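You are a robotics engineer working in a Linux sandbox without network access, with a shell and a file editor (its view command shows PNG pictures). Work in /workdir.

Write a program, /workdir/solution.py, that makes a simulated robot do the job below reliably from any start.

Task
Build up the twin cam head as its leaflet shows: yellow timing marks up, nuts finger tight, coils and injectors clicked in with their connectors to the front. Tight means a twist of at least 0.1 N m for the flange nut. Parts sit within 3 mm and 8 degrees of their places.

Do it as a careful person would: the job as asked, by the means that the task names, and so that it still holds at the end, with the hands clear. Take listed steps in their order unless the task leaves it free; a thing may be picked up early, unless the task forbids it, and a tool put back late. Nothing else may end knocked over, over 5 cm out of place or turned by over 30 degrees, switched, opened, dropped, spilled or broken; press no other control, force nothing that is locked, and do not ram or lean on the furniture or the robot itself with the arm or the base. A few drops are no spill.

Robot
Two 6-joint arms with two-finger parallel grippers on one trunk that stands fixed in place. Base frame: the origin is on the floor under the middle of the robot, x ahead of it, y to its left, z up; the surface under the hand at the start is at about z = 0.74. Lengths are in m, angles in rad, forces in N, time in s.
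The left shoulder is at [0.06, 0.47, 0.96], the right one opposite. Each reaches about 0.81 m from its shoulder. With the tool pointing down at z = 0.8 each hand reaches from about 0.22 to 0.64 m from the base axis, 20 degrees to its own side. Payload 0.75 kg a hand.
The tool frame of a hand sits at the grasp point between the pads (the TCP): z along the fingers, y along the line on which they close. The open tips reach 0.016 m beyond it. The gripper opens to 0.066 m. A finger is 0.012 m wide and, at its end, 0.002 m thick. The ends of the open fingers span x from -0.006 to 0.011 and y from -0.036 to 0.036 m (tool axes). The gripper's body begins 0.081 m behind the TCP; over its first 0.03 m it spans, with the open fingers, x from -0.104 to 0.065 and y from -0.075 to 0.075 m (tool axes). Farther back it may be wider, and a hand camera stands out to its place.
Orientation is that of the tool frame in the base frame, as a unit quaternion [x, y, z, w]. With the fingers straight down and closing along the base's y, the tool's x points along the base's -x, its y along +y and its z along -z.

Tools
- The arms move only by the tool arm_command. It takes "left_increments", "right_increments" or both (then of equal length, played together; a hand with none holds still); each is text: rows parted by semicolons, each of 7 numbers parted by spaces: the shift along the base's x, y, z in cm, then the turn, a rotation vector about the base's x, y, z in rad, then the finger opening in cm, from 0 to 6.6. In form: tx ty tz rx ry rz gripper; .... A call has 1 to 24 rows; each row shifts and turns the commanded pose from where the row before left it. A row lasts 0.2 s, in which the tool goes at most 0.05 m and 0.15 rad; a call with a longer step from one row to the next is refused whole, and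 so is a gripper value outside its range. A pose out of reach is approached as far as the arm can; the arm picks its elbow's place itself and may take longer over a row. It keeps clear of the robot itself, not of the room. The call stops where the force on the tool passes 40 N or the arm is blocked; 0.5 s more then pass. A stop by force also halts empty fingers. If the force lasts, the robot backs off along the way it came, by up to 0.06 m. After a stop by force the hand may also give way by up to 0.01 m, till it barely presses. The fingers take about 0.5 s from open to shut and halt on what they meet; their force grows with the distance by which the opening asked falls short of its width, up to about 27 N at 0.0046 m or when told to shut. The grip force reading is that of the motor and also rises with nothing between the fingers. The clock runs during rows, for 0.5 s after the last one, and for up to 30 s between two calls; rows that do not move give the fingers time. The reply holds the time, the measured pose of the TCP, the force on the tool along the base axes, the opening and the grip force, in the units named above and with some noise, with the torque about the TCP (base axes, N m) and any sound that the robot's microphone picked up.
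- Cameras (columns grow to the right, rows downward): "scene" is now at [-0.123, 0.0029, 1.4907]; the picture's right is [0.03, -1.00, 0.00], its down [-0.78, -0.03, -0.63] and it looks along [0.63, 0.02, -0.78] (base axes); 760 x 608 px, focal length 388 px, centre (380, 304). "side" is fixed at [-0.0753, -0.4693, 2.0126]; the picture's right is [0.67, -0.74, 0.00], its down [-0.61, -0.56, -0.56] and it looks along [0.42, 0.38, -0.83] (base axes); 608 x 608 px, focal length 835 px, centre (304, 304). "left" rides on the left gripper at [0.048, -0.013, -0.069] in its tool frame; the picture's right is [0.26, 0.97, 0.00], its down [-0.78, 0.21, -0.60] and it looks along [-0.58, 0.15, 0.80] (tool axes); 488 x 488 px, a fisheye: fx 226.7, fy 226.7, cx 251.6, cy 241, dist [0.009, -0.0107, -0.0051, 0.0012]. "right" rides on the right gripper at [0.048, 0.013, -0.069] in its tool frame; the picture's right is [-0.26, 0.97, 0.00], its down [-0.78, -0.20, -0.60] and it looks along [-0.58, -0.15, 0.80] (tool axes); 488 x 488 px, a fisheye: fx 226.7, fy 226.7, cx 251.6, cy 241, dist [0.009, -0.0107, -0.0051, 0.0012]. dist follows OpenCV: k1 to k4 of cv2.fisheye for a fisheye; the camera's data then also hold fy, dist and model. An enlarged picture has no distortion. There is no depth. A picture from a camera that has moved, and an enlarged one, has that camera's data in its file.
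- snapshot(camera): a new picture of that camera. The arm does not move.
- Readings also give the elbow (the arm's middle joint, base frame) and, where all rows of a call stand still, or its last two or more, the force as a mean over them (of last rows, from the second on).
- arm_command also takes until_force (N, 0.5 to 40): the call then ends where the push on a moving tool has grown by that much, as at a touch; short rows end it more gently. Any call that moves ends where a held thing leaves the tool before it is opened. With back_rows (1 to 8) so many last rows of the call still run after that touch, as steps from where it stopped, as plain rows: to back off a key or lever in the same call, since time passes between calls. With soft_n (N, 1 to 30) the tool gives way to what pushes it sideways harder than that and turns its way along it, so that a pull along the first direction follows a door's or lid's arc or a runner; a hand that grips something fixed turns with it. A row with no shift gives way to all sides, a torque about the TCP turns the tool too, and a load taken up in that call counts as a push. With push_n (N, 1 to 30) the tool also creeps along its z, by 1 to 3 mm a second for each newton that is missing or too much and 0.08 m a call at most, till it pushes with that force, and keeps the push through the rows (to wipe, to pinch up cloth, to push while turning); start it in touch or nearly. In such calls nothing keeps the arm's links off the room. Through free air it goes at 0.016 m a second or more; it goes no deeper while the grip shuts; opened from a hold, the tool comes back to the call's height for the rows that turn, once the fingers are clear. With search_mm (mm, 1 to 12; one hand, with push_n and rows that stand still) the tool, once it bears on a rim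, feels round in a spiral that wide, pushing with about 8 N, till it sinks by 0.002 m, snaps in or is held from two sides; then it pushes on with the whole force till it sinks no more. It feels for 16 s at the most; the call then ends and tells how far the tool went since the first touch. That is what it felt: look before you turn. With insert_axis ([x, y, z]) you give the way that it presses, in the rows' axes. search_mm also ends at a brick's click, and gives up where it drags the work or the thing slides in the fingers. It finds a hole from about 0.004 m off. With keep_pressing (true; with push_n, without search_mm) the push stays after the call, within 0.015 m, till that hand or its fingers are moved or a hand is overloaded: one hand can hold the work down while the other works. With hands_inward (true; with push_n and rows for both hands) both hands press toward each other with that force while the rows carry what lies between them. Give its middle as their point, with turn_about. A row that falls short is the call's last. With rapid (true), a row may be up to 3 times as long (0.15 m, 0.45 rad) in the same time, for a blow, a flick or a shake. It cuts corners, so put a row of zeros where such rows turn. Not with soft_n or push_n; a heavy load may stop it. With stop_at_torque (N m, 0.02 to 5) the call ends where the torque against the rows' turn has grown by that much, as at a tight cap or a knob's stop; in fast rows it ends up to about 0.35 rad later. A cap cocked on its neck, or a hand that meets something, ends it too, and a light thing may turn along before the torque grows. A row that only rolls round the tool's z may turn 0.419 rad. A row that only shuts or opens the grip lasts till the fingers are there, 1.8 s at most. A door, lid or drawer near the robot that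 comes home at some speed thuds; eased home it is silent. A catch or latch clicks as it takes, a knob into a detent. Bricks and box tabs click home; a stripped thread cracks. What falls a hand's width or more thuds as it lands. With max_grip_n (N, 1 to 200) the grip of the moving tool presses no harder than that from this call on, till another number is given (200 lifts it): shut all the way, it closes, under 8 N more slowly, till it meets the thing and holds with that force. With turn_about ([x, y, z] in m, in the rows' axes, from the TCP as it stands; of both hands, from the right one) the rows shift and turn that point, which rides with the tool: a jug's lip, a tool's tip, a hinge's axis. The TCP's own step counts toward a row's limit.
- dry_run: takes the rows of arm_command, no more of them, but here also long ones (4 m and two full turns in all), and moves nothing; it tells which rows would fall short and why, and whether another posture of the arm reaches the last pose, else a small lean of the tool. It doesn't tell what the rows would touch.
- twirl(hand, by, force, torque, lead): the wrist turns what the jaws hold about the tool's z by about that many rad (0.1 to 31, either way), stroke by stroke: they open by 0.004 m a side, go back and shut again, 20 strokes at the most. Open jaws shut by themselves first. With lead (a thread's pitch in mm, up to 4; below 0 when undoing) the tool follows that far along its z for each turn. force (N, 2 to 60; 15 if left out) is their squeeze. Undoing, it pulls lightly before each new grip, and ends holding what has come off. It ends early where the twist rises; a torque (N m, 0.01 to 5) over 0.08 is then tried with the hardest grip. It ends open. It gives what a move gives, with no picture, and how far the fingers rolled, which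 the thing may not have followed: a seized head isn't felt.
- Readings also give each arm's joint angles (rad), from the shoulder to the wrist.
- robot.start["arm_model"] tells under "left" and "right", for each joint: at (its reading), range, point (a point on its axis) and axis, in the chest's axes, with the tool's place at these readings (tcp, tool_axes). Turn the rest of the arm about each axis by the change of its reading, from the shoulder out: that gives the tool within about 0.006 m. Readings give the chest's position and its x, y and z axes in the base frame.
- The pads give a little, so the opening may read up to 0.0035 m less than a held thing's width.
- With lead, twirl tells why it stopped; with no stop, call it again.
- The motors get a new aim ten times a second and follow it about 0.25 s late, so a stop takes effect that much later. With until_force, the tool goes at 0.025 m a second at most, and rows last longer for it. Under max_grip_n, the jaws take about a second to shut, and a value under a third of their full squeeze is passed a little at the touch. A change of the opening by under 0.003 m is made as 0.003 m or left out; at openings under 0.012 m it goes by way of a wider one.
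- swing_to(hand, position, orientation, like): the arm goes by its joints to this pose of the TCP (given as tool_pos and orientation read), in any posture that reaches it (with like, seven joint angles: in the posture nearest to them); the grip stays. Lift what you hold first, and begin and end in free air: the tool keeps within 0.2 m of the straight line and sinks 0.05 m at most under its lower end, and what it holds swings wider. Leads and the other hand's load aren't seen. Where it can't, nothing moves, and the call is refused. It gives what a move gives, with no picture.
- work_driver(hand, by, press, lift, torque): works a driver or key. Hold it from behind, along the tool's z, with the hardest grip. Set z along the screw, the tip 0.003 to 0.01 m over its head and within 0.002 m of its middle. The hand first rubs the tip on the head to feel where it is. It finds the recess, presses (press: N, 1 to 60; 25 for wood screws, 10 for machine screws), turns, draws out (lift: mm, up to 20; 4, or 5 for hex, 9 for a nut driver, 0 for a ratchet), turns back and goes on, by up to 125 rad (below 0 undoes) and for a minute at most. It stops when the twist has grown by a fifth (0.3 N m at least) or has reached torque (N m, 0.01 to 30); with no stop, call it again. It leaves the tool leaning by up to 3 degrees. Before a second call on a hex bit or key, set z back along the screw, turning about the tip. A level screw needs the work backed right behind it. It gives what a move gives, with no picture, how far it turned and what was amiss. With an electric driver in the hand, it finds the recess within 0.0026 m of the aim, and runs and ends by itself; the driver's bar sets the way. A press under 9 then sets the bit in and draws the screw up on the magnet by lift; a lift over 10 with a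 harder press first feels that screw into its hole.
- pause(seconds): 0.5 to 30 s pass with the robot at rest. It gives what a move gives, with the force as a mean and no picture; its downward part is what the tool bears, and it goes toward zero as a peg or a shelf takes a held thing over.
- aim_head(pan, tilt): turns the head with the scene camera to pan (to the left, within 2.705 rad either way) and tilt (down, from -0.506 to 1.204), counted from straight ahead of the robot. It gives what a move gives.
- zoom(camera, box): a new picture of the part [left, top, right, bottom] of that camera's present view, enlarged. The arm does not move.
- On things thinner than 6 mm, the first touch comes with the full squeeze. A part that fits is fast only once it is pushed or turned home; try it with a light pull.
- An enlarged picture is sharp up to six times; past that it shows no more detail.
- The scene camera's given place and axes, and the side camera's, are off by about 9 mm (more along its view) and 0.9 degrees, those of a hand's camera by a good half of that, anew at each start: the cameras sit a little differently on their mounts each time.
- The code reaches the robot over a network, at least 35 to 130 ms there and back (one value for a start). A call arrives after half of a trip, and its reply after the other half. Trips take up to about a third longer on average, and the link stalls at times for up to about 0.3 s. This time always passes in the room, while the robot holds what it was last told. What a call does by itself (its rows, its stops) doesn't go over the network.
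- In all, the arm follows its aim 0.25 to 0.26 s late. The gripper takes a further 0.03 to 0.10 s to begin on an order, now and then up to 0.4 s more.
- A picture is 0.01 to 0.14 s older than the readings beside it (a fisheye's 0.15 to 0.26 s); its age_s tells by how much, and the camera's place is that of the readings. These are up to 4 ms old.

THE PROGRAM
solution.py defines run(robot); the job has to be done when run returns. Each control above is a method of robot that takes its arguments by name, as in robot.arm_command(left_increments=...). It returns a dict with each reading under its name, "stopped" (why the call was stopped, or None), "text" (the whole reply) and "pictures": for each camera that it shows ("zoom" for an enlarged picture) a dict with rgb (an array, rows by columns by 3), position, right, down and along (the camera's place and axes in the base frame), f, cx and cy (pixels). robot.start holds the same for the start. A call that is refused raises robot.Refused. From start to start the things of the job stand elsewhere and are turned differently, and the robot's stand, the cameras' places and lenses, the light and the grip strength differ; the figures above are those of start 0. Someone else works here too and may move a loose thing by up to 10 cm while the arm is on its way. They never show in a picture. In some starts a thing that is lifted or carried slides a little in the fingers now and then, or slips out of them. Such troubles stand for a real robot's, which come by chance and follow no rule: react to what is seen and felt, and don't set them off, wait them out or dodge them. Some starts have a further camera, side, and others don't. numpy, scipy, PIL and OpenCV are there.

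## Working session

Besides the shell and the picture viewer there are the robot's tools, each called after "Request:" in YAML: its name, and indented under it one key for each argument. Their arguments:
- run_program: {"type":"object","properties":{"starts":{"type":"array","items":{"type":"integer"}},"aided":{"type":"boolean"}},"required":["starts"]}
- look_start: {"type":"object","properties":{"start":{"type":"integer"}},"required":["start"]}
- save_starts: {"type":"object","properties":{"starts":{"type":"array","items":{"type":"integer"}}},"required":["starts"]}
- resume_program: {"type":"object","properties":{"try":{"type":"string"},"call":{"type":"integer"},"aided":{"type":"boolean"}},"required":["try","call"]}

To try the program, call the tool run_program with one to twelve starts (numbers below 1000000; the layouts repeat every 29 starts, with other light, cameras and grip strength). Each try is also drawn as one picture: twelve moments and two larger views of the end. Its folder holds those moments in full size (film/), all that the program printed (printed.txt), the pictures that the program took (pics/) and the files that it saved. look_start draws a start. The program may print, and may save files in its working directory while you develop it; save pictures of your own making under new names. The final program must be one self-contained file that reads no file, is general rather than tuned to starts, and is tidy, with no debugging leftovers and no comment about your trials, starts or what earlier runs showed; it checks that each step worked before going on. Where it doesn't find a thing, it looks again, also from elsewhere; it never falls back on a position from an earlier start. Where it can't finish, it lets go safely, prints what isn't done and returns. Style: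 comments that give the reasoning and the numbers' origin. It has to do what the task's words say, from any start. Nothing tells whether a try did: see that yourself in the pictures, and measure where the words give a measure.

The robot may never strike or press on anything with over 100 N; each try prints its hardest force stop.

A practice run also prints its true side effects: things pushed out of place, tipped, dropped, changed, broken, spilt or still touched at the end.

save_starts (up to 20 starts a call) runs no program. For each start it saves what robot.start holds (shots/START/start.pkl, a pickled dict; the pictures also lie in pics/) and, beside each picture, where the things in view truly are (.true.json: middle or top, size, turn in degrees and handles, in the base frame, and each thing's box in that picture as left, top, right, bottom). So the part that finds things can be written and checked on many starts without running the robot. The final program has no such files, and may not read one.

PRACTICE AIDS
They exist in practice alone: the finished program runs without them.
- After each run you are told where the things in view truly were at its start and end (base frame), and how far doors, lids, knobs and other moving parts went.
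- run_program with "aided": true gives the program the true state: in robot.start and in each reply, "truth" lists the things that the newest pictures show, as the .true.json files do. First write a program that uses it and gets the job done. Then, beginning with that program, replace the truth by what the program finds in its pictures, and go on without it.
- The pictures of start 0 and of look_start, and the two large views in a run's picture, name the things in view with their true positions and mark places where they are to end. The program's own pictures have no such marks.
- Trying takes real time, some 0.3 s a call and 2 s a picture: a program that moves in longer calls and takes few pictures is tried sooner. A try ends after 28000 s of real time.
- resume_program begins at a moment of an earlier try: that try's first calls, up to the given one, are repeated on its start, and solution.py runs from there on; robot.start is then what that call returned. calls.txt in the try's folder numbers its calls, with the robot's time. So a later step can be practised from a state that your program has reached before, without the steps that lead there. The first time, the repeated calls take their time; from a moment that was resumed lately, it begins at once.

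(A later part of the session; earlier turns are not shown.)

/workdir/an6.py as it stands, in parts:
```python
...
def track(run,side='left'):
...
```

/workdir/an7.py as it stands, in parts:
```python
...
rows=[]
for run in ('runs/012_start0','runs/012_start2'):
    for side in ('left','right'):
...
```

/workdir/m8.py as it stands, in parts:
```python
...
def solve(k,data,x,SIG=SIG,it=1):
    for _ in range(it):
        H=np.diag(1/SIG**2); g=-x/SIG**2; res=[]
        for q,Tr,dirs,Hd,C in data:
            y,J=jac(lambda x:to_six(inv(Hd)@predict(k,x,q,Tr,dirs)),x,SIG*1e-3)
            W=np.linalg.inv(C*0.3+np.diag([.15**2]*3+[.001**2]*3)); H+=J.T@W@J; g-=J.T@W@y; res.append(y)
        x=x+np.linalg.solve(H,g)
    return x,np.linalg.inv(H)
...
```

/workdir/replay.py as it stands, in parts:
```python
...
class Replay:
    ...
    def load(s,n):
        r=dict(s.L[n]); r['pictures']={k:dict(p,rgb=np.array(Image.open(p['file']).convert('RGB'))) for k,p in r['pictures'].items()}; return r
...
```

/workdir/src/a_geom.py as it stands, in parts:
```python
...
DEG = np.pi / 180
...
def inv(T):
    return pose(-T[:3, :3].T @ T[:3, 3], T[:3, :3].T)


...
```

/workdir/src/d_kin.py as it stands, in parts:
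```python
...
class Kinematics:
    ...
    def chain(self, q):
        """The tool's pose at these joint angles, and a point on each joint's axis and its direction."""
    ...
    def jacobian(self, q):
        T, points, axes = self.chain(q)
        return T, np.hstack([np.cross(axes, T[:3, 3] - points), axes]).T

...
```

```bash
cd /workdir && ls runs/ && cat runs/011_start0/printed.txt | head -40; python3 an6.py runs/011_start0 0 40; python3 - <<'EOF'
from an6 import *
L=pickle.load(open('runs/012_start0/log.pkl','rb'))
for a,b in zip(L,L[1:]):
    if b['call']=='pause': print((np.array(b['left_tool_pos'])-a['left_tool_pos'])*1000,(np.array(b['right_tool_pos'])-a['right_tool_pos'])*1000)
EOF
```

```text
001_start0
003_start0
004_start0
005_start0
005_start1
005_start2
006_start0
006_start1
007_start0
008_start1
009_start1
010_start0
011_start0
012_start0
012_start2
look  0.78 [ 1.25 -0.81  0.27 -1.06  0.06  0.28]
look  0.8 [ 0.02  0.9   1.23  0.17 -0.26  0.03]
look  0.8 [ 0.   -0.2   0.19  0.06 -0.18  0.22]
t4 plan -0.30 tilt 35 az -61 -35 [ 0.92  1.   -0.24  0.63] cpu 1.2
look pre 0.73 [-0.03 -0.39  0.35  0.15  0.43 -0.02]
 at False [-0.06  0.36  1.6   0.52 -0.91  0.4 ]
 grip 26.4 26.5 [-1.16  0.15  1.79  0.56 -0.68  0.2 ]
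 held 0.59 0.73 [ 0.76 -1.56  0.29 -3.59 -2.97 -0.  ] lean 3.7 26.4
Traceback (most recent call last):
  File "solution.py", line 1136, in run
    try: experiment(Logged(robot))
         ~~~~~~~~~~^^^^^^^^^^^^^^^
  File "solution.py", line 1109, in experiment
    L.go(shift(z=14+8)@goal); n=robot.n; ok=L.steer(t.T[:3,3],seat[:3,3]+16.5*Z,0.6,1.5); print(' steer',ok,robot.n-n,t.world[:3,3]-seat[:3,3],'lean %.1f'%(lean_of(t.world)/DEG))
    ~~~~^^^^^^^^^^^^^^^^^^^^
  File "solution.py", line 862, in go
    return self.follow(poses, **options)
           ~~~~~~~~~~~^^^^^^^^^^^^^^^^^^
  File "solution.py", line 842, in follow
    raise Trouble(f"the {self.side} arm does not reach {T[:3, 3].round()}")
<run_path>.Trouble: the left arm does not reach [640.  61. 848.]

   3 dc   0.0   0.0   0.0   0.0   0.0   0.0 | dq   0.0   0.0   0.0   0.0   0.0   0.0 | e  10.7   2.8  -9.6  -5.4   0.4   9.6 | b1 8.5
   3 dc   0.0   0.0   0.0   0.0   0.0   0.0 | dq   0.1  -0.6  -0.1   0.4  -4.8  -0.0 | e  10.6   3.4  -9.5  -5.7   5.2   9.6 | b1 8.5
   3 dc   0.0   0.0   0.0   0.0   0.0   0.0 | dq  -0.0  -0.2  -1.1  -1.4   3.3   0.3 | e  10.6   3.5  -8.4  -4.4   1.9   9.3 | b1 8.5
   3 dc   0.0   0.0   0.0   0.0   0.0   0.0 | dq  -0.4   0.6   0.3  -2.5  -0.2  -0.7 | e  11.0   3.0  -8.7  -1.8   2.0  10.0 | b1 8.5
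T  8 dc -99.0  99.0 -99.0   4.2 -99.0 -47.2 | dq -99.0  99.0 -99.0   3.7 -99.0 -40.6 | e  -2.9   7.8 -10.2  -1.4  -4.3   3.4 | b1 9.4
T  8 dc  99.0  99.0 -99.0  13.9 -99.0 -49.3 | dq  99.0  99.0 -99.0  19.8 -99.0 -51.6 | e   4.6   6.7  -7.5  -7.5   2.0   5.6 | b1 10.8
T  7 dc -29.7  99.0 -99.0  99.0 -16.4 -99.0 | dq -21.4  99.0 -99.0  99.0 -19.1 -99.0 | e  -3.6  11.0 -14.9 -12.5   4.7  11.1 | b1 12.6
T 12 dc -99.0  99.0  99.0  99.0  99.0 -99.0 | dq -99.0  99.0  99.0  99.0  99.0 -99.0 | e  -4.5   8.1   8.6  -4.2  -1.9  -4.5 | b1 12.2
T  5 dc  -1.9  28.9   8.9  35.7 -20.7 -56.5 | dq  -2.1  28.2   9.7  30.6 -23.8 -54.4 | e  -4.3   8.7   7.6   1.1   1.1  -6.7 | b1 12.1
   4 dc  11.5  17.6  -0.4  17.7 -17.6 -12.8 | dq   3.4  17.3  -0.2  16.1 -16.6 -10.0 | e   3.8   9.0   7.3   2.9  -0.0  -9.5 | b1 12.1
   3 dc  -0.7   7.2  -0.5   6.8  -3.8  -9.2 | dq   0.0   1.9  -0.8   8.0  -4.1 -14.4 | e   3.1  14.4   7.6   1.7   0.3  -4.2 | b1 12.1
   3 dc  -2.3   4.0  -8.0  -4.3   3.8   3.4 | dq   0.0   0.2  -0.0   0.0  -0.1  -0.0 | e   0.8  18.2  -0.4  -2.6   4.2  -0.7 | b1 12.1
   3 dc  -5.5   3.8   8.8  12.5  -4.6 -20.5 | dq  -2.2   2.0  -0.2   9.9  -3.8 -19.5 | e  -2.5  20.0   8.6   0.0   3.3  -1.7 | b1 12.1
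   3 dc  10.7 -10.8   7.7  -2.2  -4.3  11.9 | dq   0.8   0.0   0.3  -0.1  -2.6   1.8 | e   7.4   9.2  16.0  -2.0   1.6   8.4 | b1 12.1
   3 dc   1.7   3.5   8.4  12.8  -8.3 -14.5 | dq   1.4  -1.6   7.2  10.1  -9.5  -7.9 | e   7.6  14.3  17.3   0.8   2.8   1.8 | b1 12.1
   3 dc  -6.9 -11.1  -9.7 -22.3  16.8  22.1 | dq  -0.1  -2.1   0.0 -17.0  11.8  13.0 | e   0.8   5.3   7.6  -4.6   7.8  10.9 | b1 12.1
   3 dc   7.9  13.2  17.9  33.6 -23.6 -35.2 | dq   0.4   0.2   8.1  28.5 -18.8 -27.8 | e   8.3  18.3  17.3   0.6   3.0   3.5 | b1 12.0
   3 dc   1.8 -15.4  -2.7 -19.3   9.9  25.5 | dq   0.8  -1.8  -0.2 -14.2   6.7  18.1 | e   9.3   4.7  14.8  -4.4   6.2  10.9 | b1 12.0
   3 dc   0.0   0.0   0.0   0.0   0.0   0.0 | dq   0.3  -1.3   0.3  -6.5   4.6   4.9 | e   9.0   6.0  14.6   2.1   1.5   5.9 | b1 12.0
T 18 dc  99.0  99.0 -99.0 -99.0  99.0  99.0 | dq  99.0  99.0 -99.0 -99.0  99.0  99.0 | e  -0.9   5.6  17.0  -3.4 -14.9   7.0 | b1 15.3
[0. 0. 0.] [0. 0. 0.]
[0. 0. 0.] [0. 0. 0.]
[0. 0. 0.] [0. 0. 0.]
[0. 0. 0.] [0. 0. 0.]
[0. 0. 0.] [0. 0. 0.]
[0. 0. 0.] [0. 0. 0.]
[0. 0. 0.] [0. 0. 0.]
[0. 0. 0.] [0. 0. 0.]
[0. 0. 0.] [0. 0. 0.]
[0. 0. 0.] [0. 0. 0.]
[0. 0. 0.] [0. 0. 0.]
[0. 0. 0.] [0. 0. 0.]
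[0. 0. 0.] [0. 0. 0.]
[0. 0. 0.] [0.1 0.  0. ]
[0. 0. 0.] [0. 0. 0.]
[0. 0. 0.] [0.1 0.  0. ]
[0. 0. 0.] [0. 0. 0.]
[0. 0. 0.] [0. 0. 0.]
[0. 0. 0.] [0.  0.  0.1]
[0. 0. 0.] [0.1 0.  0.1]
[0. 0. 0.] [0. 0. 0.]
[0. 0. 0.] [0. 0. 0.]
[0. 0. 0.] [0. 0. 0.]
[0. 0. 0.] [0. 0. 0.]
```

```bash
cd /workdir && cat > an8.py <<'EOF'
from an6 import *
from scipy.optimize import least_squares
D=[]
for run in ('runs/012_start0','runs/012_start2'):
    for side in ('left','right'):
        A,o=track(run,side); blocks=[]
        for r in o:
            if r['n']==0: blocks.append([r])
            else: blocks[-1].append(r)
        for b in blocks:
            q=np.array([r['q'] for r in b]); c=np.array([r['qc'][-1] for r in b]); dq=np.diff(q,axis=0)[2:]; e=(c-q)[3:]*1000
            Ji=np.linalg.inv(A.kinematics.jacobian(q.mean(0))[1]); T,points,axes=A.kinematics.chain(q.mean(0))
            lev=lambda p:np.sum(axes*np.cross(p-points,-Z),1)
            D.append(dict(arm=(run,side),e=e,dq=dq*1000,Ji=Ji,le=lev(points[2])*(np.arange(6)<2),lw=lev(points[4])*(np.arange(6)<4),lt=lev(T[:3,3]),q=q.mean(0)))
print(A.kinematics.chain(A.q)[1].round())
arms=sorted(set(d['arm'] for d in D))
K=np.array([43,265,227,10,37,10.4])
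def model(p,d,i):
    me,mw,mt=p[:3]; tau=(me*d['le']+mw*d['lw']+mt*d['lt'])/1000
    sag=-tau/K*1000*np.r_[1,1,p[3],p[4],p[5],1]
    band=p[6:12]+p[12]*np.abs(sag)
    band=band*p[13+6*arms.index(d['arm']):][:6]
    return sag,band
def res(p,detail=False):
    out=[]; det=[]
    for i,d in enumerate(D):
        sag,band=model(p,d,i); rho=p[37+3*i:][:3]
        off=d['Ji'][:,3:]@rho; C=d['Ji'][:,:3]@d['Ji'][:,:3].T*(350**2)+np.eye(6)*0.7**2
        for e,dq in zip(d['e'],d['dq']):
            m=np.abs(dq)>3
            if not m.any(): continue
            r=(e-sag+off-np.sign(dq)*band)[m]; Lc=np.linalg.cholesky(C[np.ix_(m,m)]); out.append(np.linalg.solve(Lc,r))
        out.append(rho/4.4)
    out.append((p[13:37]-1)/0.2); out.append((p[3:6]-1)/1.0)
    return np.concatenate(out)
p0=np.r_[5,5,3,1,1,1,4.5,5,5,1.6,1.6,5,0.3,np.ones(24),np.zeros(3*len(D))]
s=least_squares(res,p0,loss='soft_l1',f_scale=2); p=s.x
print('rms',np.sqrt(np.mean(res(p)**2)),'masses',p[:3],'k',p[3:6],'band0',p[6:12],'mu',p[12]); print(p[13:37].reshape(4,6)); print('rho std',p[37:].reshape(-1,3).std(0),p[37:].reshape(-1,3).mean(0)); print(p[37:].reshape(-1,3))
for i,d in enumerate(D[:6]): print(d['q'],*model(p,d,i))
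EOF
python3 an8.py 2>&1 | grep -v Warn
```

```text
[[  60. -470.  912.]
 [  60. -470.  960.]
 [ 305. -382. 1120.]
 [ 488. -315. 1075.]
 [ 580. -282. 1053.]
 [ 652. -256.  982.]]
rms 1.3324853463501907 masses [3.62 6.36 3.27] k [0.88 0.03 0.19] band0 [4.75 1.14 6.34 1.74 1.53 4.99] mu 0.45350855663059253
[[0.81 1.26 0.81 0.89 1.05 0.95]
 [1.19 1.22 0.79 1.15 0.74 0.98]
 [1.08 1.23 0.65 0.94 0.83 0.99]
 [0.8  1.24 0.69 0.92 0.91 1.07]]
rho std [1.76 1.28 1.44] [-0.07 -0.1  -0.42]
[[ 2.13  2.43 -0.23]
 [-2.28  1.37  1.31]
 [ 3.42  2.22  0.34]
 [-0.8  -0.12  2.1 ]
 [-0.93 -0.56  0.11]
 [ 1.03  0.26 -0.17]
 [-2.5   0.26 -2.09]
 [ 1.63 -0.05 -1.71]
 [ 0.08  0.7   0.6 ]
 [ 2.34 -0.65 -3.09]
 [ 0.92 -0.29 -0.06]
 [-2.07 -0.39 -0.24]
 [-3.3  -0.02 -2.04]
 [-1.05  1.14  0.06]
 [ 0.16  1.01 -2.19]
 [ 1.86 -2.96  0.47]
 [-1.72 -1.83  1.9 ]
 [-2.57 -0.14  0.54]
 [ 0.62 -0.56  1.03]
 [ 0.01 -2.9  -1.55]
 [-0.21 -1.42  0.95]
 [ 1.76 -0.   -1.25]
 [ 0.95 -0.01 -2.69]
 [-1.07  0.07 -2.06]]
[ 0.5   0.73  1.04  0.02  0.72 -0.03] [ -0.   -24.41 -12.6    0.02  -2.03   0.  ] [ 3.83 15.35  9.79  1.56  2.58  4.73]
[ 0.35  0.81  0.82  0.    1.11 -0.  ] [ -0.   -24.8  -12.21   0.01  -1.28   0.  ] [ 3.83 15.57  9.64  1.55  2.22  4.73]
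[ 0.18  0.39  1.72  0.42  0.64 -0.81] [ -0.   -18.79 -10.69   0.45  -1.07   0.  ] [ 3.83 12.14  9.08  1.73  2.12  4.73]
[0.39 0.31 2.01 0.   0.85 0.04] [ -0.   -15.3   -8.19   0.     0.08  -0.  ] [ 3.83 10.16  8.16  1.55  1.65  4.73]
[ 0.52  0.54  1.29 -0.06  1.19  0.37] [ -0.   -21.11 -11.23  -0.12  -0.43   0.  ] [ 3.83 13.47  9.28  1.6   1.82  4.73]
[ 0.52  0.86  0.83  0.01  0.63 -0.01] [ -0.   -25.94 -13.06   0.01  -2.46   0.  ] [ 3.83 16.22  9.95  1.55  2.78  4.73]
```

```bash
cd /workdir && cat > an9.py <<'EOF'
from an6 import *
def sb(A,q):
    T,points,axes=A.kinematics.chain(q); lev=lambda p:np.sum(axes*np.cross(p-points,-Z),1)
    le,lw,lt=lev(points[2]),lev(points[4]),lev(T[:3,3]); sag=np.zeros(6)
    sag[1]=-(0.0137*le[1]+0.024*lw[1]+0.0123*lt[1]); sag[2]=-(0.0247*lw[2]+0.0127*lt[2]); sag[4]=-0.017*lt[4]
    return sag/1000,(np.array([4.6,1.4,4.7,1.7,1.4,5])+np.array([0,.565,.33,0,.4,0])*np.abs(sag))/1000
if __name__=='__main__':
  for run in sys.argv[1:]:
    A,o=track(run); q=o[0]['q'].copy(); left={1:np.zeros(3),2:np.zeros(3),10:np.zeros(3)}
    for a,b in zip(o,o[1:]):
        if b['n']==0: continue
        for sub in left:
            for w in b['rows']:
                for k in range(sub):
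                    left[sub]=left[sub]+w[3:6]/sub
                    if np.linalg.norm(left[sub])>DEG: left[sub]=np.zeros(3)
        if not b['turn']: continue
        sag,band=sb(A,b['q']); qs=np.array([a['qc'][-1]]+b['qc']); qs=qs[np.r_[True,np.abs(np.diff(qs,axis=0)).sum(1)>1e-5]]
        # nominal play
        p=a['q'].copy()
        for c in qs[1:]:
            s_,b_=sb(A,p); p=np.clip(p,c-s_-b_,c-s_+b_)
        J=A.kinematics.jacobian(b['q'])[1]; d=J@(b['q']-p)
        print(b['r']['n'],b['n'],'miss',d[:3].round(1),(d[3:]*1000).round(1),'| left',*[(-left[s]*1000).round(1) for s in left],'last',[round(np.linalg.norm(w[3:6])*1000) for w in b['rows'][-6:]])
EOF
python3 an9.py runs/010_start0 runs/011_start0 runs/009_start1 | cut -c1-220
```

```text
15 8 miss [ 2.4 -0.3  0.7] [-2.9 -2.6 -3.5] | left [-0. -0. -0.] [-0. -0. -0.] [ 3.6  8.1 -5.7] last [63, 65, 42, 21, 0, 0]
17 8 miss [-0.2 -0.2 -0.2] [-2.8  2.3 -0.1] | left [-0. -0. -0.] [-0. -0. -0.] [ 4.2 10.4  5.7] last [76, 76, 50, 25, 0, 0]
19 10 miss [ 1.3 -1.2 -0.9] [ 1.5  2.4 -5.3] | left [-0. -0. -0.] [-0. -0. -0.] [ 0.5  1.8 -9.7] last [74, 73, 50, 25, 0, 0]
21 12 miss [-0.   0.1 -1.1] [ 6.3  2.2 -4.8] | left [-0. -0. -0.] [-0. -0. -0.] [ 0.8  1.6 14.3] last [87, 87, 58, 29, 0, 0]
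23 9 miss [ 1.2 -0.5 -1.2] [-5.2  1.9  0.7] | left [-0. -0. -0.] [-0. -0. -0.] [-0. -0. -0.] last [91, 89, 59, 29, 0, 0]
25 11 miss [-1.4 -0.  -2. ] [-3.4  3.8 -3. ] | left [ -3.9 -11.   11.1] [ -3.9 -11.   11.1] [-2.7 -7.7  7.8] last [55, 49, 32, 16, 0, 0]
27 14 miss [-0.1 -0.5 -1.8] [ 4.2  1.1 -8.3] | left [-2.9 -7.1  4.6] [ 4.3  4.7 12. ] [ 4.3  4.7 12. ] last [31, 31, 9, 0, 0, 0]
34 5 miss [ 0.5 -0.8 -2. ] [ 2.7  3.4 -9.5] | left [ 5.4  1.4 -3.3] [ 3.6  0.9 -2.2] [ 7.3  3.8 -4. ] last [32, 4, 2, 0, 0]
35 8 miss [ 2.6  2.6 -2. ] [ 1.  -1.5  5. ] | left [ 0.1 -0.1  0.3] [ 0.1 -0.1  0.3] [-2.7 -4.3  1.2] last [55, 51, 25, 0, 0, 0]
42 5 miss [ 0.3 -1.6 -2. ] [-4.3 -0.4 -1.9] | left [-3.7 -4.   2.4] [-3.7 -4.   2.4] [-1.7  1.2  3.1] last [28, 4, 2, 0, 0]
43 6 miss [ 0.1 -0.5  0.4] [-0.9 -1.  -1.7] | left [ -7.2 -15.5   1.7] [ -7.2 -15.5   1.7] [ -7.2 -15.5   1.7] last [54, 47, 17, 0, 0, 0]
50 5 miss [ 0.5  0.5 -0.1] [-0.7  5.3 -0.1] | left [ 9.9 13.5 -2.9] [ 9.9 13.5 -2.9] [ 9.9 13.5 -2.9] last [29, 4, 2, 0, 0]
51 10 miss [-2.1 -3.4 -3.1] [ 0.4 10.  -9.1] | left [-2.7 -2.5  5.4] [-1.5 -0.4  6.9] [-1.2  0.   7.2] last [6, 9, 8, 0, 0, 0]
58 5 miss [-0.9 -0.7 -0.4] [ -2.3   5.9 -11.1] | left [ 1.6  0.1 -4. ] [ 1.6  0.1 -4. ] [10.3  9.1 -4.2] last [31, 3, 1, 0, 0]
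59 8 miss [ 2.4  4.6 -2.6] [ 3.4  0.7 -0.2] | left [ 0.1 -0.1  0.4] [ 0.1 -0.1  0.4] [-3.8 -7.2  0.6] last [38, 38, 27, 0, 0, 0]
66 5 miss [ 0.4  0.7 -0.1] [-5.2  3.7  1.4] | left [-0.8  2.1  4. ] [-0.8  2.1  4. ] [-0.2  5.   4.6] last [31, 3, 2, 0, 0]
67 9 miss [-2.2 -1.4 -0.1] [-5.5  3.5 -8.4] | left [ 0.  -0.   0.2] [ 0.  -0.   0.2] [ 0.  -0.   0.2] last [30, 29, 20, 0, 0, 0]
74 5 miss [ 0.9 -0.2 -1. ] [-0.   2.6 -3. ] | left [-1.3 -2.7 -3.4] [-1.3 -2.7 -3.4] [ 7.7  5.9 -4. ] last [31, 3, 2, 0, 0]
75 7 miss [ 2.3  2.5 -0.4] [-3.9  1.8  4.4] | left [-4.  -5.4  1.5] [-4.  -5.4  1.5] [ -1.8  -1.3 -13. ] last [38, 38, 7, 0, 0, 0]
82 5 miss [ 0.8 -0.4 -0.9] [ 0.5  4.1 -3.9] | left [-0. -0. -0.] [0.2 0.2 0.1] [ 6.7  8.9 -0.6] last [23, 1, 1, 0, 0]
83 6 miss [ 2.4  2.8 -1.7] [-4.2  2.3  5.4] | left [ 0.1 -0.1  0.4] [ 0.1 -0.1  0.4] [-5.3 -8.6 -0.6] last [68, 60, 25, 0, 0, 0]
90 5 miss [ 0.3 -0.  -0.4] [-2.4  1.3  1.4] | left [-5.9 -3.6  3.1] [-5.9 -3.6  3.1] [-5.9 -3.6  3.1] last [28, 5, 3, 0, 0]
91 17 miss [ 1.   0.3 -0.5] [-0.6  0.7 -2.8] | left [ 1.  -2.   2.7] [ 1.2 -2.5  3.4] [ 1.3 -2.6  3.6] last [2, 2, 1, 1, 0, 0]
94 6 miss [-0.6  1.5 -0.7] [ 0.7  6.1 -5.8] | left [ 0.1 -6.  -9.1] [ 0.3 -6.4 -8.4] [ 0.3 -6.5 -8.2] last [5, 5, 3, 4, 0, 0]
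103 3 miss [-1.5 -0.2 -0.2] [ 0.5  9.2 -4.4] | left [  0.8  -4.3 -12.3] [  1.   -4.8 -11.5] [  1.   -4.9 -11.4] last [4, 0, 0]
104 3 miss [ 0.9 -3.   3.5] [-7.4 -2.8 -8.2] | left [-0. -0. -0.] [ -9.2 -10.9  -2.5] [-0. -0. -0.] last [29, 0, 0]
105 3 miss [ 3.8 -4.3  6.9] [-14.6 -14.1  -2. ] | left [ -8.1 -11.7  -1.1] [-4.  -5.8 -0.5] [ -8.1 -11.7  -1.1] last [14, 0, 0]
106 3 miss [ 6.3 -6.4 10.5] [-23.3 -23.   -3.3] | left [-0. -0. -0.] [-0. -0. -0.] [-6.5 -7.1 -1.5] last [14, 0, 0]
107 3 miss [ 8.7 -9.  14.2] [-34.  -33.3  -2.8] | left [-10.1 -10.8  -1.3] [-10.1 -10.8  -1.3] [-4.  -4.3 -0.5] last [15, 0, 0]
108 3 miss [ 12.  -12.3  18.1] [-46.5 -46.3  -4.1] | left [-0. -0. -0.] [-6.9 -7.  -0.7] [-5.5 -5.6 -0.6] last [20, 0, 0]
109 3 miss [ 14.4 -14.7  21.6] [-55.4 -53.9  -2.4] | left [ -9.3 -10.1  -1.2] [-0. -0. -0.] [-2.8 -3.  -0.4] last [14, 0, 0]
110 3 miss [ 8.7 -8.9 14.1] [-33.  -28.3   0.6] | left [-0. -0. -0.] [-0. -0. -0.] [7.1 7.5 0.8] last [35, 0, 0]
111 3 miss [ 3.6 -5.2  7. ] [-17.3 -12.4  -0.6] | left [-0. -0. -0.] [-0. -0. -0.] [1.5 2.4 1.3] last [31, 0, 0]
112 3 miss [-0.5  0.2  0.1] [ 1.4  5.  -1.8] | left [-0. -0. -0.] [-0. -0. -0.] [ 8.9  6.7 -3.1] last [29, 0, 0]
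113 6 miss [-0.8  1.  -2. ] [-0.4  5.3 -1. ] | left [1.8 5.  2.3] [ 7.9 12.9  3.8] [-0. -0. -0.] last [17, 20, 4, 2, 0, 0]
16 8 miss [-0.2  0.3 -0.8] [ 0.9  4.3 -5.3] | left [-0. -0. -0.] [-0. -0. -0.] [ 3.7  8.  -5.8] last [64, 65, 42, 21, 0, 0]
18 8 miss [ 1.2 -1.7 -0. ] [-3.6 -2.4 -4.9] | left [-0. -0. -0.] [-0. -0. -0.] [ 4.4 10.7  5.7] last [78, 78, 52, 26, 0, 0]
20 7 miss [-0.2 -0.1 -1.1] [ 0.6 -2.1 -6.3] | left [-0. -0. -0.] [-0. -0. -0.] [ 4.4  5.4 11.2] last [78, 78, 53, 26, 0, 0]
22 12 miss [ 0.5  0.1 -1.1] [ 1.1  0.2 -1.5] | left [  4.6 -10.4  -7. ] [  4.6 -10.4  -7. ] [ -0.3 -10.4   1.7] last [50, 13, 1, 0, 0, 0]
24 5 miss [ 0.5  0.9 -1.4] [ 5.6 -0.8 -1.2] | left [ 3.5 -7.6  2.2] [ 3.5 -7.6  2.2] [-1.4 -7.5 10.9] last [5, 3, 2, 0, 0]
35 18 miss [-3.2 -3.  -2.8] [ 5.5  8.8 -8.5] | left [-4.7 -6.6  2. ] [-4.7 -6.6  2. ] [-4.4 -6.4 -3.4] last [54, 8, 1, 0, 0, 0]
2 6 miss [-0.   0.2 -1. ] [-0.4 -2.1 -2.8] | left [-0. -0. -0.] [-0. -0. -0.] [-5.6  3.2  7.7] last [50, 0, 0, 0, 0, 0]
3 6 miss [ 0.1  0.  -0.2] [ 0.4 -1.7  1.8] | left [-0. -0. -0.] [-0. -0. -0.] [-0. -0. -0.] last [50, 0, 0, 0, 0, 0]
4 6 miss [ 0.5  0.4 -0.6] [ 2.4 -4.8 -2.7] | left [-0. -0. -0.] [-0. -0. -0.] [-5.6  3.2  7.7] last [50, 0, 0, 0, 0, 0]
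5 6 miss [-0.4  0.9 -1.3] [ 2.5  2.4 -1.1] | left [-0. -0. -0.] [-0. -0. -0.] [-0. -0. -0.] last [50, 0, 0, 0, 0, 0]
6 6 miss [ 0.1 -0.4  0.7] [-0.4 -0.9  0.5] | left [-0. -0. -0.] [-0. -0. -0.] [-5.6  3.2  7.7] last [50, 0, 0, 0, 0, 0]
7 6 miss [-0.1  0.7 -0.6] [ 1.5  3.8 -2.6] | left [-0. -0. -0.] [-0. -0. -0.] [-0. -0. -0.] last [50, 0, 0, 0, 0, 0]
8 6 miss [0.4 0.2 0.6] [-1.   0.4  3. ] | left [-0. -0. -0.] [-0. -0. -0.] [-5.6  3.2  7.7] last [50, 0, 0, 0, 0, 0]
9 6 miss [-0.1 -0.1  0.4] [ 0.5  3.2 -2.8] | left [-0. -0. -0.] [-0. -0. -0.] [-0. -0. -0.] last [50, 0, 0, 0, 0, 0]
10 6 miss [0.  0.4 0.3] [-1.2  0.8  2.7] | left [-0. -0. -0.] [-0. -0. -0.] [-5.6  3.2  7.7] last [50, 0, 0, 0, 0, 0]
11 6 miss [ 0.5 -0.   1.4] [ 1.1  1.3 -4.1] | left [-0. -0. -0.] [-0. -0. -0.] [-0. -0. -0.] last [50, 0, 0, 0, 0, 0]
12 6 miss [-0.2 -0.6 -0.1] [-1.7  0.4  1.1] | left [-0. -0. -0.] [-0. -0. -0.] [-5.6  3.2  7.7] last [50, 0, 0, 0, 0, 0]
13 6 miss [-0.9  0.9 -1.5] [4.  3.8 0.3] | left [-0. -0. -0.] [-0. -0. -0.] [-0. -0. -0.] last [50, 0, 0, 0, 0, 0]
14 6 miss [-0.   0.3  0.4] [ 2.7 -0.5 -0.2] | left [-0. -0. -0.] [-0. -0. -0.] [-5.6  3.2  7.7] last [50, 0, 0, 0, 0, 0]
15 6 miss [0.9 0.2 0.8] [2.2 1.7 1.4] | left [-0. -0. -0.] [-0. -0. -0.] [-0. -0. -0.] last [50, 0, 0, 0, 0, 0]
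16 6 miss [ 0.  -1.2  0.8] [-2.7 -4.2 -0.7] | left [-0. -0. -0.] [-0. -0. -0.] [-5.6  3.2  7.7] last [50, 0, 0, 0, 0, 0]
17 6 miss [-0.8 -0.4 -1.5] [ 2.4 -1.   0.9] | left [-0. -0. -0.] [-0. -0. -0.] [-0. -0. -0.] last [50, 0, 0, 0, 0, 0]
18 6 miss [-0.1 -0.   0.3] [ 1.9 -2.3 -2. ] | left [-0. -0. -0.] [-0. -0. -0.] [-5.6  3.2  7.7] last [50, 0, 0, 0, 0, 0]
19 6 miss [-0.4  0.9 -1.2] [ 1.5  1.6 -0.7] | left [-0. -0. -0.] [-0. -0. -0.] [-0. -0. -0.] last [50, 0, 0, 0, 0, 0]
20 6 miss [-0.4  0.  -0.6] [-1.1 -0.2  0.3] | left [-0. -0. -0.] [-0. -0. -0.] [-5.6  3.2  7.7] last [50, 0, 0, 0, 0, 0]
21 6 miss [0.9 0.4 1.6] [1.3 2.1 0.6] | left [-0. -0. -0.] [-0. -0. -0.] [-0. -0. -0.] last [50, 0, 0, 0, 0, 0]
22 6 miss [0.1 0.  0.1] [-1.7 -0.2 -3.1] | left [-0. -0. -0.] [-0. -0. -0.] [-5.6  3.2  7.7] last [50, 0, 0, 0, 0, 0]
23 6 miss [-0.1  0.2  0.6] [0.7 3.  1.9] | left [-0. -0. -0.] [-0. -0. -0.] [-0. -0. -0.] last [50, 0, 0, 0, 0, 0]
24 6 miss [-0.5 -0.6 -0.3] [-0.7  1.7 -3.7] | left [-0. -0. -0.] [-0. -0. -0.] [-5.6  3.2  7.7] last [50, 0, 0, 0, 0, 0]
25 6 miss [0.7 0.1 1. ] [ 0.7  1.8 -0.2] | left [-0. -0. -0.] [-0. -0. -0.] [-0. -0. -0.] last [50, 0, 0, 0, 0, 0]
26 6 miss [ 0.4 -0.3  0.4] [-1.3 -3.8  0.6] | left [-0. -0. -0.] [-0. -0. -0.] [-5.6  3.2  7.7] last [50, 0, 0, 0, 0, 0]
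27 6 miss [-0.5  0.2 -0.7] [ 2.6  0.8 -5.6] | left [-0. -0. -0.] [-0. -0. -0.] [-0. -0. -0.] last [50, 0, 0, 0, 0, 0]
28 6 miss [1.2 0.5 1.4] [-2.3 -2.1  1.9] | left [-0. -0. -0.] [-0. -0. -0.] [-5.8  3.3  8. ] last [52, 0, 0, 0, 0, 0]
29 6 miss [ 0.2 -0.   0.7] [1.3 0.4 0.8] | left [-0. -0. -0.] [-0. -0. -0.] [-0. -0. -0.] last [52, 0, 0, 0, 0, 0]
30 6 miss [ 0.4 -0.1  0.4] [-2.7  0.6  0.3] | left [-0. -0. -0.] [-0. -0. -0.] [-6.   3.5  8.3] last [54, 0, 0, 0, 0, 0]
31 6 miss [0.7 0.4 1.3] [ 0.2 -0.3  0.5] | left [-0. -0. -0.] [-0. -0. -0.] [-0. -0. -0.] last [54, 0, 0, 0, 0, 0]
32 6 miss [ 0.5 -0.2  0.7] [-2.4 -0.7 -2.2] | left [-0. -0. -0.] [-0. -0. -0.] [-6.2  3.6  8.6] last [56, 0, 0, 0, 0, 0]
33 6 miss [0.1 0.5 0.1] [ 2.   1.3 -1. ] | left [-0. -0. -0.] [-0. -0. -0.] [-0. -0. -0.] last [56, 0, 0, 0, 0, 0]
34 6 miss [ 0.1 -0.2  0.8] [-0.3 -0.8  0.6] | left [-0. -0. -0.] [-0. -0. -0.] [-6.5  3.7  8.9] last [58, 0, 0, 0, 0, 0]
35 6 miss [-0.2 -0.4  0.2] [-1.9 -2.7 -3.2] | left [-0. -0. -0.] [-0. -0. -0.] [-0. -0. -0.] last [58, 0, 0, 0, 0, 0]
36 6 miss [ 0.2 -0.2  1. ] [ 2.1  0.6 -0.7] | left [-0. -0. -0.] [-0. -0. -0.] [-3.3  1.9  4.6] last [60, 0, 0, 0, 0, 0]
37 6 miss [-0.2  0.2 -0.4] [ 1.7  1.6 -0.3] | left [-0. -0. -0.] [-0. -0. -0.] [-0. -0. -0.] last [60, 0, 0, 0, 0, 0]
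38 6 miss [ 0.8 -0.1  1.4] [ 1.8 -5.   1.9] | left [-0. -0. -0.] [-0. -0. -0.] [-3.5  2.   4.7] last [62, 0, 0, 0, 0, 0]
39 6 miss [ 0.3 -0.3  0.8] [-1.2  0.4 -1.9] | left [-0. -0. -0.] [-0. -0. -0.] [-0. -0. -0.] last [62, 0, 0, 0, 0, 0]
40 6 miss [0.4 0.  0.3] [ 1.3 -2.3 -2.3] | left [-0. -0. -0.] [-0. -0. -0.] [-3.6  2.1  4.9] last [64, 0, 0, 0, 0, 0]
41 6 miss [-0.2 -0.6  0.7] [-0.3  2.4 -0.5] | left [-0. -0. -0.] [-0. -0. -0.] [-0. -0. -0.] last [64, 0, 0, 0, 0, 0]
42 6 miss [ 0.1 -0.1 -0.1] [ 0.7 -2.3 -1.7] | left [-0. -0. -0.] [-0. -0. -0.] [-3.7  2.1  5.1] last [66, 0, 0, 0, 0, 0]
43 6 miss [ 0.2 -0.   0.7] [ 0.4  0.8 -2.2] | left [-0. -0. -0.] [-0. -0. -0.] [-0. -0. -0.] last [66, 0, 0, 0, 0, 0]
44 6 miss [-0.1 -0.3 -0.1] [-1.2 -1.4 -1.2] | left [-0. -0. -0.] [-0. -0. -0.] [-3.8  2.2  5.2] last [68, 0, 0, 0, 0, 0]
45 6 miss [0.  0.4 0.2] [0.2 1.5 1. ] | left [-0. -0. -0.] [-0. -0. -0.] [-0. -0. -0.] last [68, 0, 0, 0, 0, 0]
46 6 miss [ 0.2 -0.3 -0.2] [-1.  -3.8  1.2] | left [-0. -0. -0.] [-0. -0. -0.] [-3.9  2.2  5.4] last [70, 0, 0, 0, 0, 0]
47 6 miss [0.2 0.6 0. ] [ 0.5  0.2 -0.4] | left [-0. -0. -0.] [-0. -0. -0.] [-0. -0. -0.] last [70, 0, 0, 0, 0, 0]
48 6 miss [-0.6  0.1 -1.3] [ 2.3  0.2 -2.4] | left [-0. -0. -0.] [-0. -0. -0.] [-4.   2.3  5.5] last [72, 0, 0, 0, 0, 0]
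49 6 miss [0.1 0.3 0.6] [ 1.   3.9 -2.3] | left [-0. -0. -0.] [-0. -0. -0.] [-0. -0. -0.] last [72, 0, 0, 0, 0, 0]
50 6 miss [ 0.2 -0.2  0.7] [ 1.3 -1.2  0.9] | left [-0. -0. -0.] [-0. -0. -0.] [-4.1  2.4  5.7] last [74, 0, 0, 0, 0, 0]
51 6 miss [ 0.7 -0.1  1. ] [-0.9  1.6  1.1] | left [-0. -0. -0.] [-0. -0. -0.] [-0. -0. -0.] last [74, 0, 0, 0, 0, 0]
52 6 miss [-0.7 -0.3 -0.4] [-0.9 -0.1 -1.3] | left [-0. -0. -0.] [-0. -0. -0.] [-4.2  2.4  5.8] last [76, 0, 0, 0, 0, 0]
53 6 miss [0.1 0.2 0.7] [ 1.5  2.8 -2.7] | left [-0. -0. -0.] [-0. -0. -0.] [-0. -0. -0.] last [76, 0, 0, 0, 0, 0]
54 6 miss [-0.1  0.4 -0.7] [-1.5  0.5  1.7] | left [-0. -0. -0.] [-0. -0. -0.] [-4.3  2.5  6. ] last [78, 0, 0, 0, 0, 0]
55 6 miss [-0.6  0.  -1. ] [-0.6  1.6 -0.8] | left [-0. -0. -0.] [-0. -0. -0.] [-0. -0. -0.] last [78, 0, 0, 0, 0, 0]
56 6 miss [-0.2  0.3  0.4] [1.9 3.9 1.1] | left [-0. -0. -0.] [-0. -0. -0.] [-4.5  2.6  6.1] last [80, 0, 0, 0, 0, 0]
57 6 miss [-0.6  0.  -0.6] [-0.1  2.2 -2.1] | left [-0. -0. -0.] [-0. -0. -0.] [-0. -0. -0.] last [80, 0, 0, 0, 0, 0]
58 6 miss [0.3 0.4 0.6] [-0.3  3.6  1.7] | left [-0. -0. -0.] [-0. -0. -0.] [-4.6  2.6  6.3] last [82, 0, 0, 0, 0, 0]
59 6 miss [ 0.1 -0.1  0.4] [-0.5 -0.1 -2.8] | left [-0. -0. -0.] [-0. -0. -0.] [-0. -0. -0.] last [82, 0, 0, 0, 0, 0]
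60 6 miss [ 0.1 -0.7  1. ] [-1.2  0.8 -0.3] | left [-0. -0. -0.] [-0. -0. -0.] [-4.7  2.7  6.4] last [84, 0, 0, 0, 0, 0]
61 6 miss [-0.2  0.1 -0.1] [ 0.6  0.4 -3. ] | left [-0. -0. -0.] [-0. -0. -0.] [-0. -0. -0.] last [84, 0, 0, 0, 0, 0]
62 6 miss [-0.4 -0.1 -0.4] [ 2.5  0.8 -1. ] | left [-0. -0. -0.] [-0. -0. -0.] [-4.8  2.8  6.6] last [86, 0, 0, 0, 0, 0]
63 6 miss [ 0.1  0.4 -0.4] [ 2.  -1.  -4.3] | left [-0. -0. -0.] [-0. -0. -0.] [-0. -0. -0.] last [86, 0, 0, 0, 0, 0]
64 6 miss [-0.1  0.2  0.1] [ 1.8  0.3 -1.9] | left [-0. -0. -0.] [-0. -0. -0.] [-0. -0. -0.] last [88, 0, 0, 0, 0, 0]
65 6 miss [-0.   0.3 -0.4] [ 1.4  0.3 -3. ] | left [-0. -0. -0.] [-0. -0. -0.] [-0. -0. -0.] last [88, 0, 0, 0, 0, 0]
66 5 miss [ 0.4 -0.5  0.4] [-3.2 -3.   3.8] | left [-0. -0. -0.] [-0. -0. -0.] [-3.3  1.9  4.6] last [20, 20, 20, 0, 0]
67 5 miss [-0.1  0.3 -0.5] [ 2.9 -1.  -5.6] | left [-0. -0. -0.] [-0. -0. -0.] [-0. -0. -0.] last [20, 20, 20, 0, 0]
68 5 miss [-0.3 -0.1 -0.2] [-0.8  1.3 -1.2] | left [-0. -0. -0.] [-0. -0. -0.] [-3.3  1.9  4.6] last [20, 20, 20, 0, 0]
69 5 miss [ 0.9 -0.7  1.6] [ 1.3 -3.9 -0.1] | left [-0. -0. -0.] [-0. -0. -0.] [-0. -0. -0.] last [20, 20, 20, 0, 0]
70 5 miss [0.2 0.  0.1] [ 2.4 -4.9 -0.4] | left [-0. -0. -0.] [-0. -0. -0.] [-3.3  1.9  4.6] last [20, 20, 20, 0, 0]
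71 5 miss [-0.5 -0.1 -0.8] [ 3.5 -0.7 -3.5] | left [-0. -0. -0.] [-0. -0. -0.] [-0. -0. -0.] last [20, 20, 20, 0, 0]
72 5 miss [-0.1  0.5 -0.9] [ 2.2 -2.1 -0.1] | left [-0. -0. -0.] [-0. -0. -0.] [-3.3  1.9  4.6] last [20, 20, 20, 0, 0]
73 5 miss [-0.1  0.1  0.3] [4.6 1.4 1.5] | left [-0. -0. -0.] [-0. -0. -0.] [-0. -0. -0.] last [20, 20, 20, 0, 0]
74 5 miss [-0.2 -0.1 -0.8] [-1.4 -1.6 -3. ] | left [-0. -0. -0.] [-0. -0. -0.] [-3.3  1.9  4.6] last [20, 20, 20, 0, 0]
75 5 miss [-0.9 -0.4 -0.3] [ 2.2  4.2 -2.5] | left [-0. -0. -0.] [-0. -0. -0.] [-0. -0. -0.] last [20, 20, 20, 0, 0]
76 5 miss [ 0.1 -0.5  0.3] [-0.3 -2.5  2.8] | left [-0. -0. -0.] [-0. -0. -0.] [-3.3  1.9  4.6] last [20, 20, 20, 0, 0]
77 5 miss [0.2 0.2 0.3] [ 2.2 -0.4 -4.5] | left [-0. -0. -0.] [-0. -0. -0.] [-0. -0. -0.] last [20, 20, 20, 0, 0]
78 5 miss [ 0.1 -0.3  0.3] [-0.6 -2.2  2.5] | left [-0. -0. -0.] [-0. -0. -0.] [-3.3  1.9  4.6] last [20, 20, 20, 0, 0]
79 5 miss [-0.1 -0.1  0.2] [ 2.6  0.1 -1.1] | left [-0. -0. -0.] [-0. -0. -0.] [-0. -0. -0.] last [20, 20, 20, 0, 0]
80 5 miss [-0.1 -0.2 -0.4] [ 2.  -1.3 -2.9] | left [-0. -0. -0.] [-0. -0. -0.] [-3.3  1.9  4.6] last [20, 20, 20, 0, 0]
81 5 miss [-0.7  0.2 -0.2] [ 1.7  3.2 -0.8] | left [-0. -0. -0.] [-0. -0. -0.] [-0. -0. -0.] last [20, 20, 20, 0, 0]
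82 5 miss [ 0.5 -0.5  1.4] [ 1.4 -0.1  7.4] | left [-0. -0. -0.] [-0. -0. -0.] [-3.3  1.9  4.6] last [20, 20, 20, 0, 0]
83 5 miss [0.3 0.3 0.2] [ 2.5 -1.  -3.9] | left [-0. -0. -0.] [-0. -0. -0.] [-0. -0. -0.] last [20, 20, 20, 0, 0]
84 5 miss [ 0.2 -0.4  0.8] [-0.8  1.   2. ] | left [-0. -0. -0.] [-0. -0. -0.] [-3.3  1.9  4.6] last [20, 20, 20, 0, 0]
85 5 miss [-0.8 -1.2  0.4] [-1.2  4.1  3.3] | left [-0. -0. -0.] [-0. -0. -0.] [-0. -0. -0.] last [20, 20, 20, 0, 0]
86 5 miss [ 1.1 -0.5  1.6] [-0.1 -3.9 -1.3] | left [-0. -0. -0.] [-0. -0. -0.] [-3.3  1.9  4.6] last [20, 20, 20, 0, 0]
87 5 miss [-0.5  0.1 -0.4] [ 3.7 -0.3 -1.4] | left [-0. -0. -0.] [-0. -0. -0.] [-0. -0. -0.] last [20, 20, 20, 0, 0]
88 5 miss [ 0.1 -0.3 -0.1] [-4.8 -0.9 -0.8] | left [-0. -0. -0.] [-0. -0. -0.] [-3.3  1.9  4.6] last [20, 20, 20, 0, 0]
89 5 miss [ 0.4 -0.1  0.5] [ 2.7 -1.3  0.3] | left [-0. -0. -0.] [-0. -0. -0.] [-0. -0. -0.] last [20, 20, 20, 0, 0]
90 5 miss [-0.  -0.   0.5] [ 2.  -1.8  1.6] | left [-1.7  1.   2.3] [-1.7  1.   2.3] [-1.7  1.   2.3] last [1, 1, 1, 0, 0]
91 5 miss [-0.1 -0.1 -0.4] [ 2.9 -0.2  0.1] | left [-0. -0. -0.] [-0. -0. -0.] [ 0. -0. -0.] last [1, 1, 1, 0, 0]
92 5 miss [ 0.2 -0.   0.3] [ 1.8 -2.4  1.8] | left [-1.7  1.   2.3] [-1.7  1.   2.3] [-1.7  1.   2.3] last [1, 1, 1, 0, 0]
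93 5 miss [-0.3  0.6 -1.3] [4.  1.2 0.6] | left [-0. -0. -0.] [-0. -0. -0.] [ 0. -0. -0.] last [1, 1, 1, 0, 0]
94 5 miss [ 0.4 -0.   1. ] [ 1.7 -2.5  1.8] | left [-1.7  1.   2.3] [-1.7  1.   2.3] [-1.7  1.   2.3] last [1, 1, 1, 0, 0]
95 5 miss [-0.3  0.  -0.4] [ 3.8 -0.4 -0.7] | left [-0. -0. -0.] [-0. -0. -0.] [ 0. -0. -0.] last [1, 1, 1, 0, 0]
96 5 miss [ 0.5 -0.6  1. ] [ 0.9 -2.2  1.6] | left [-1.7  1.   2.3] [-1.7  1.   2.3] [-1.7  1.   2.3] last [1, 1, 1, 0, 0]
97 5 miss [ 0.1 -0.2  0.3] [ 3.6 -1.  -1. ] | left [-0. -0. -0.] [-0. -0. -0.] [ 0. -0. -0.] last [1, 1, 1, 0, 0]
98 5 miss [ 0.1 -0.2  0.5] [ 2.1 -1.9  0.8] | left [-1.7  1.   2.3] [-1.7  1.   2.3] [-1.7  1.   2.3] last [1, 1, 1, 0, 0]
99 5 miss [0.7 0.5 0.8] [ 3.1 -1.5  0.7] | left [-0. -0. -0.] [-0. -0. -0.] [ 0. -0. -0.] last [1, 1, 1, 0, 0]
100 5 miss [-0.   0.   0.1] [ 2.5 -2.   2.2] | left [-1.7  1.   2.3] [-1.7  1.   2.3] [-1.7  1.   2.3] last [1, 1, 1, 0, 0]
101 5 miss [-0.3  0.1 -0.5] [3.3 0.4 0.1] | left [-0. -0. -0.] [-0. -0. -0.] [ 0. -0. -0.] last [1, 1, 1, 0, 0]
102 5 miss [ 0.4 -0.4  0.8] [ 0.4 -1.6  2.5] | left [-1.7  1.   2.3] [-1.7  1.   2.3] [-1.7  1.   2.3] last [1, 1, 1, 0, 0]
103 5 miss [-0.4 -0.1 -0.3] [ 3.  -0.1 -0. ] | left [-0. -0. -0.] [-0. -0. -0.] [ 0. -0. -0.] last [1, 1, 1, 0, 0]
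104 5 miss [ 0.4 -0.6  0.9] [ 1.9 -2.4  1.7] | left [-1.7  1.   2.3] [-1.7  1.   2.3] [-1.7  1.   2.3] last [1, 1, 1, 0, 0]
105 5 miss [0.2 0.  0.6] [ 2.8 -1.4 -0. ] | left [-0. -0. -0.] [-0. -0. -0.] [ 0. -0. -0.] last [1, 1, 1, 0, 0]
106 5 miss [-0.4  0.1 -0.7] [2.6 0.2 1.8] | left [-1.7  1.   2.3] [-1.7  1.   2.3] [-1.7  1.   2.3] last [1, 1, 1, 0, 0]
107 5 miss [-0.2 -0.1 -0.4] [ 3.  -0.2  0. ] | left [-0. -0. -0.] [-0. -0. -0.] [ 0. -0. -0.] last [1, 1, 1, 0, 0]
108 5 miss [-0.2 -0.6  0.5] [ 0.3 -1.7  3.1] | left [-1.7  1.   2.3] [-1.7  1.   2.3] [-1.7  1.   2.3] last [1, 1, 1, 0, 0]
109 5 miss [ 0.1 -0.  -0.1] [ 2.9 -0.9  0.2] | left [-0. -0. -0.] [-0. -0. -0.] [ 0. -0. -0.] last [1, 1, 1, 0, 0]
110 5 miss [ 0.2 -0.6  0.8] [ 0.9 -2.1  1.5] | left [-1.7  1.   2.3] [-1.7  1.   2.3] [-1.7  1.   2.3] last [1, 1, 1, 0, 0]
111 5 miss [0.5 0.2 0.7] [ 3.  -1.5  0.3] | left [-0. -0. -0.] [-0. -0. -0.] [ 0. -0. -0.] last [1, 1, 1, 0, 0]
112 5 miss [ 0.3 -0.1  0.4] [ 2.  -1.7  1.6] | left [-1.7  1.   2.3] [-1.7  1.   2.3] [-1.7  1.   2.3] last [1, 1, 1, 0, 0]
113 5 miss [0.1 0.1 0.3] [ 3.1 -0.2  0.3] | left [-0. -0. -0.] [-0. -0. -0.] [ 0. -0. -0.] last [1, 1, 1, 0, 0]
```

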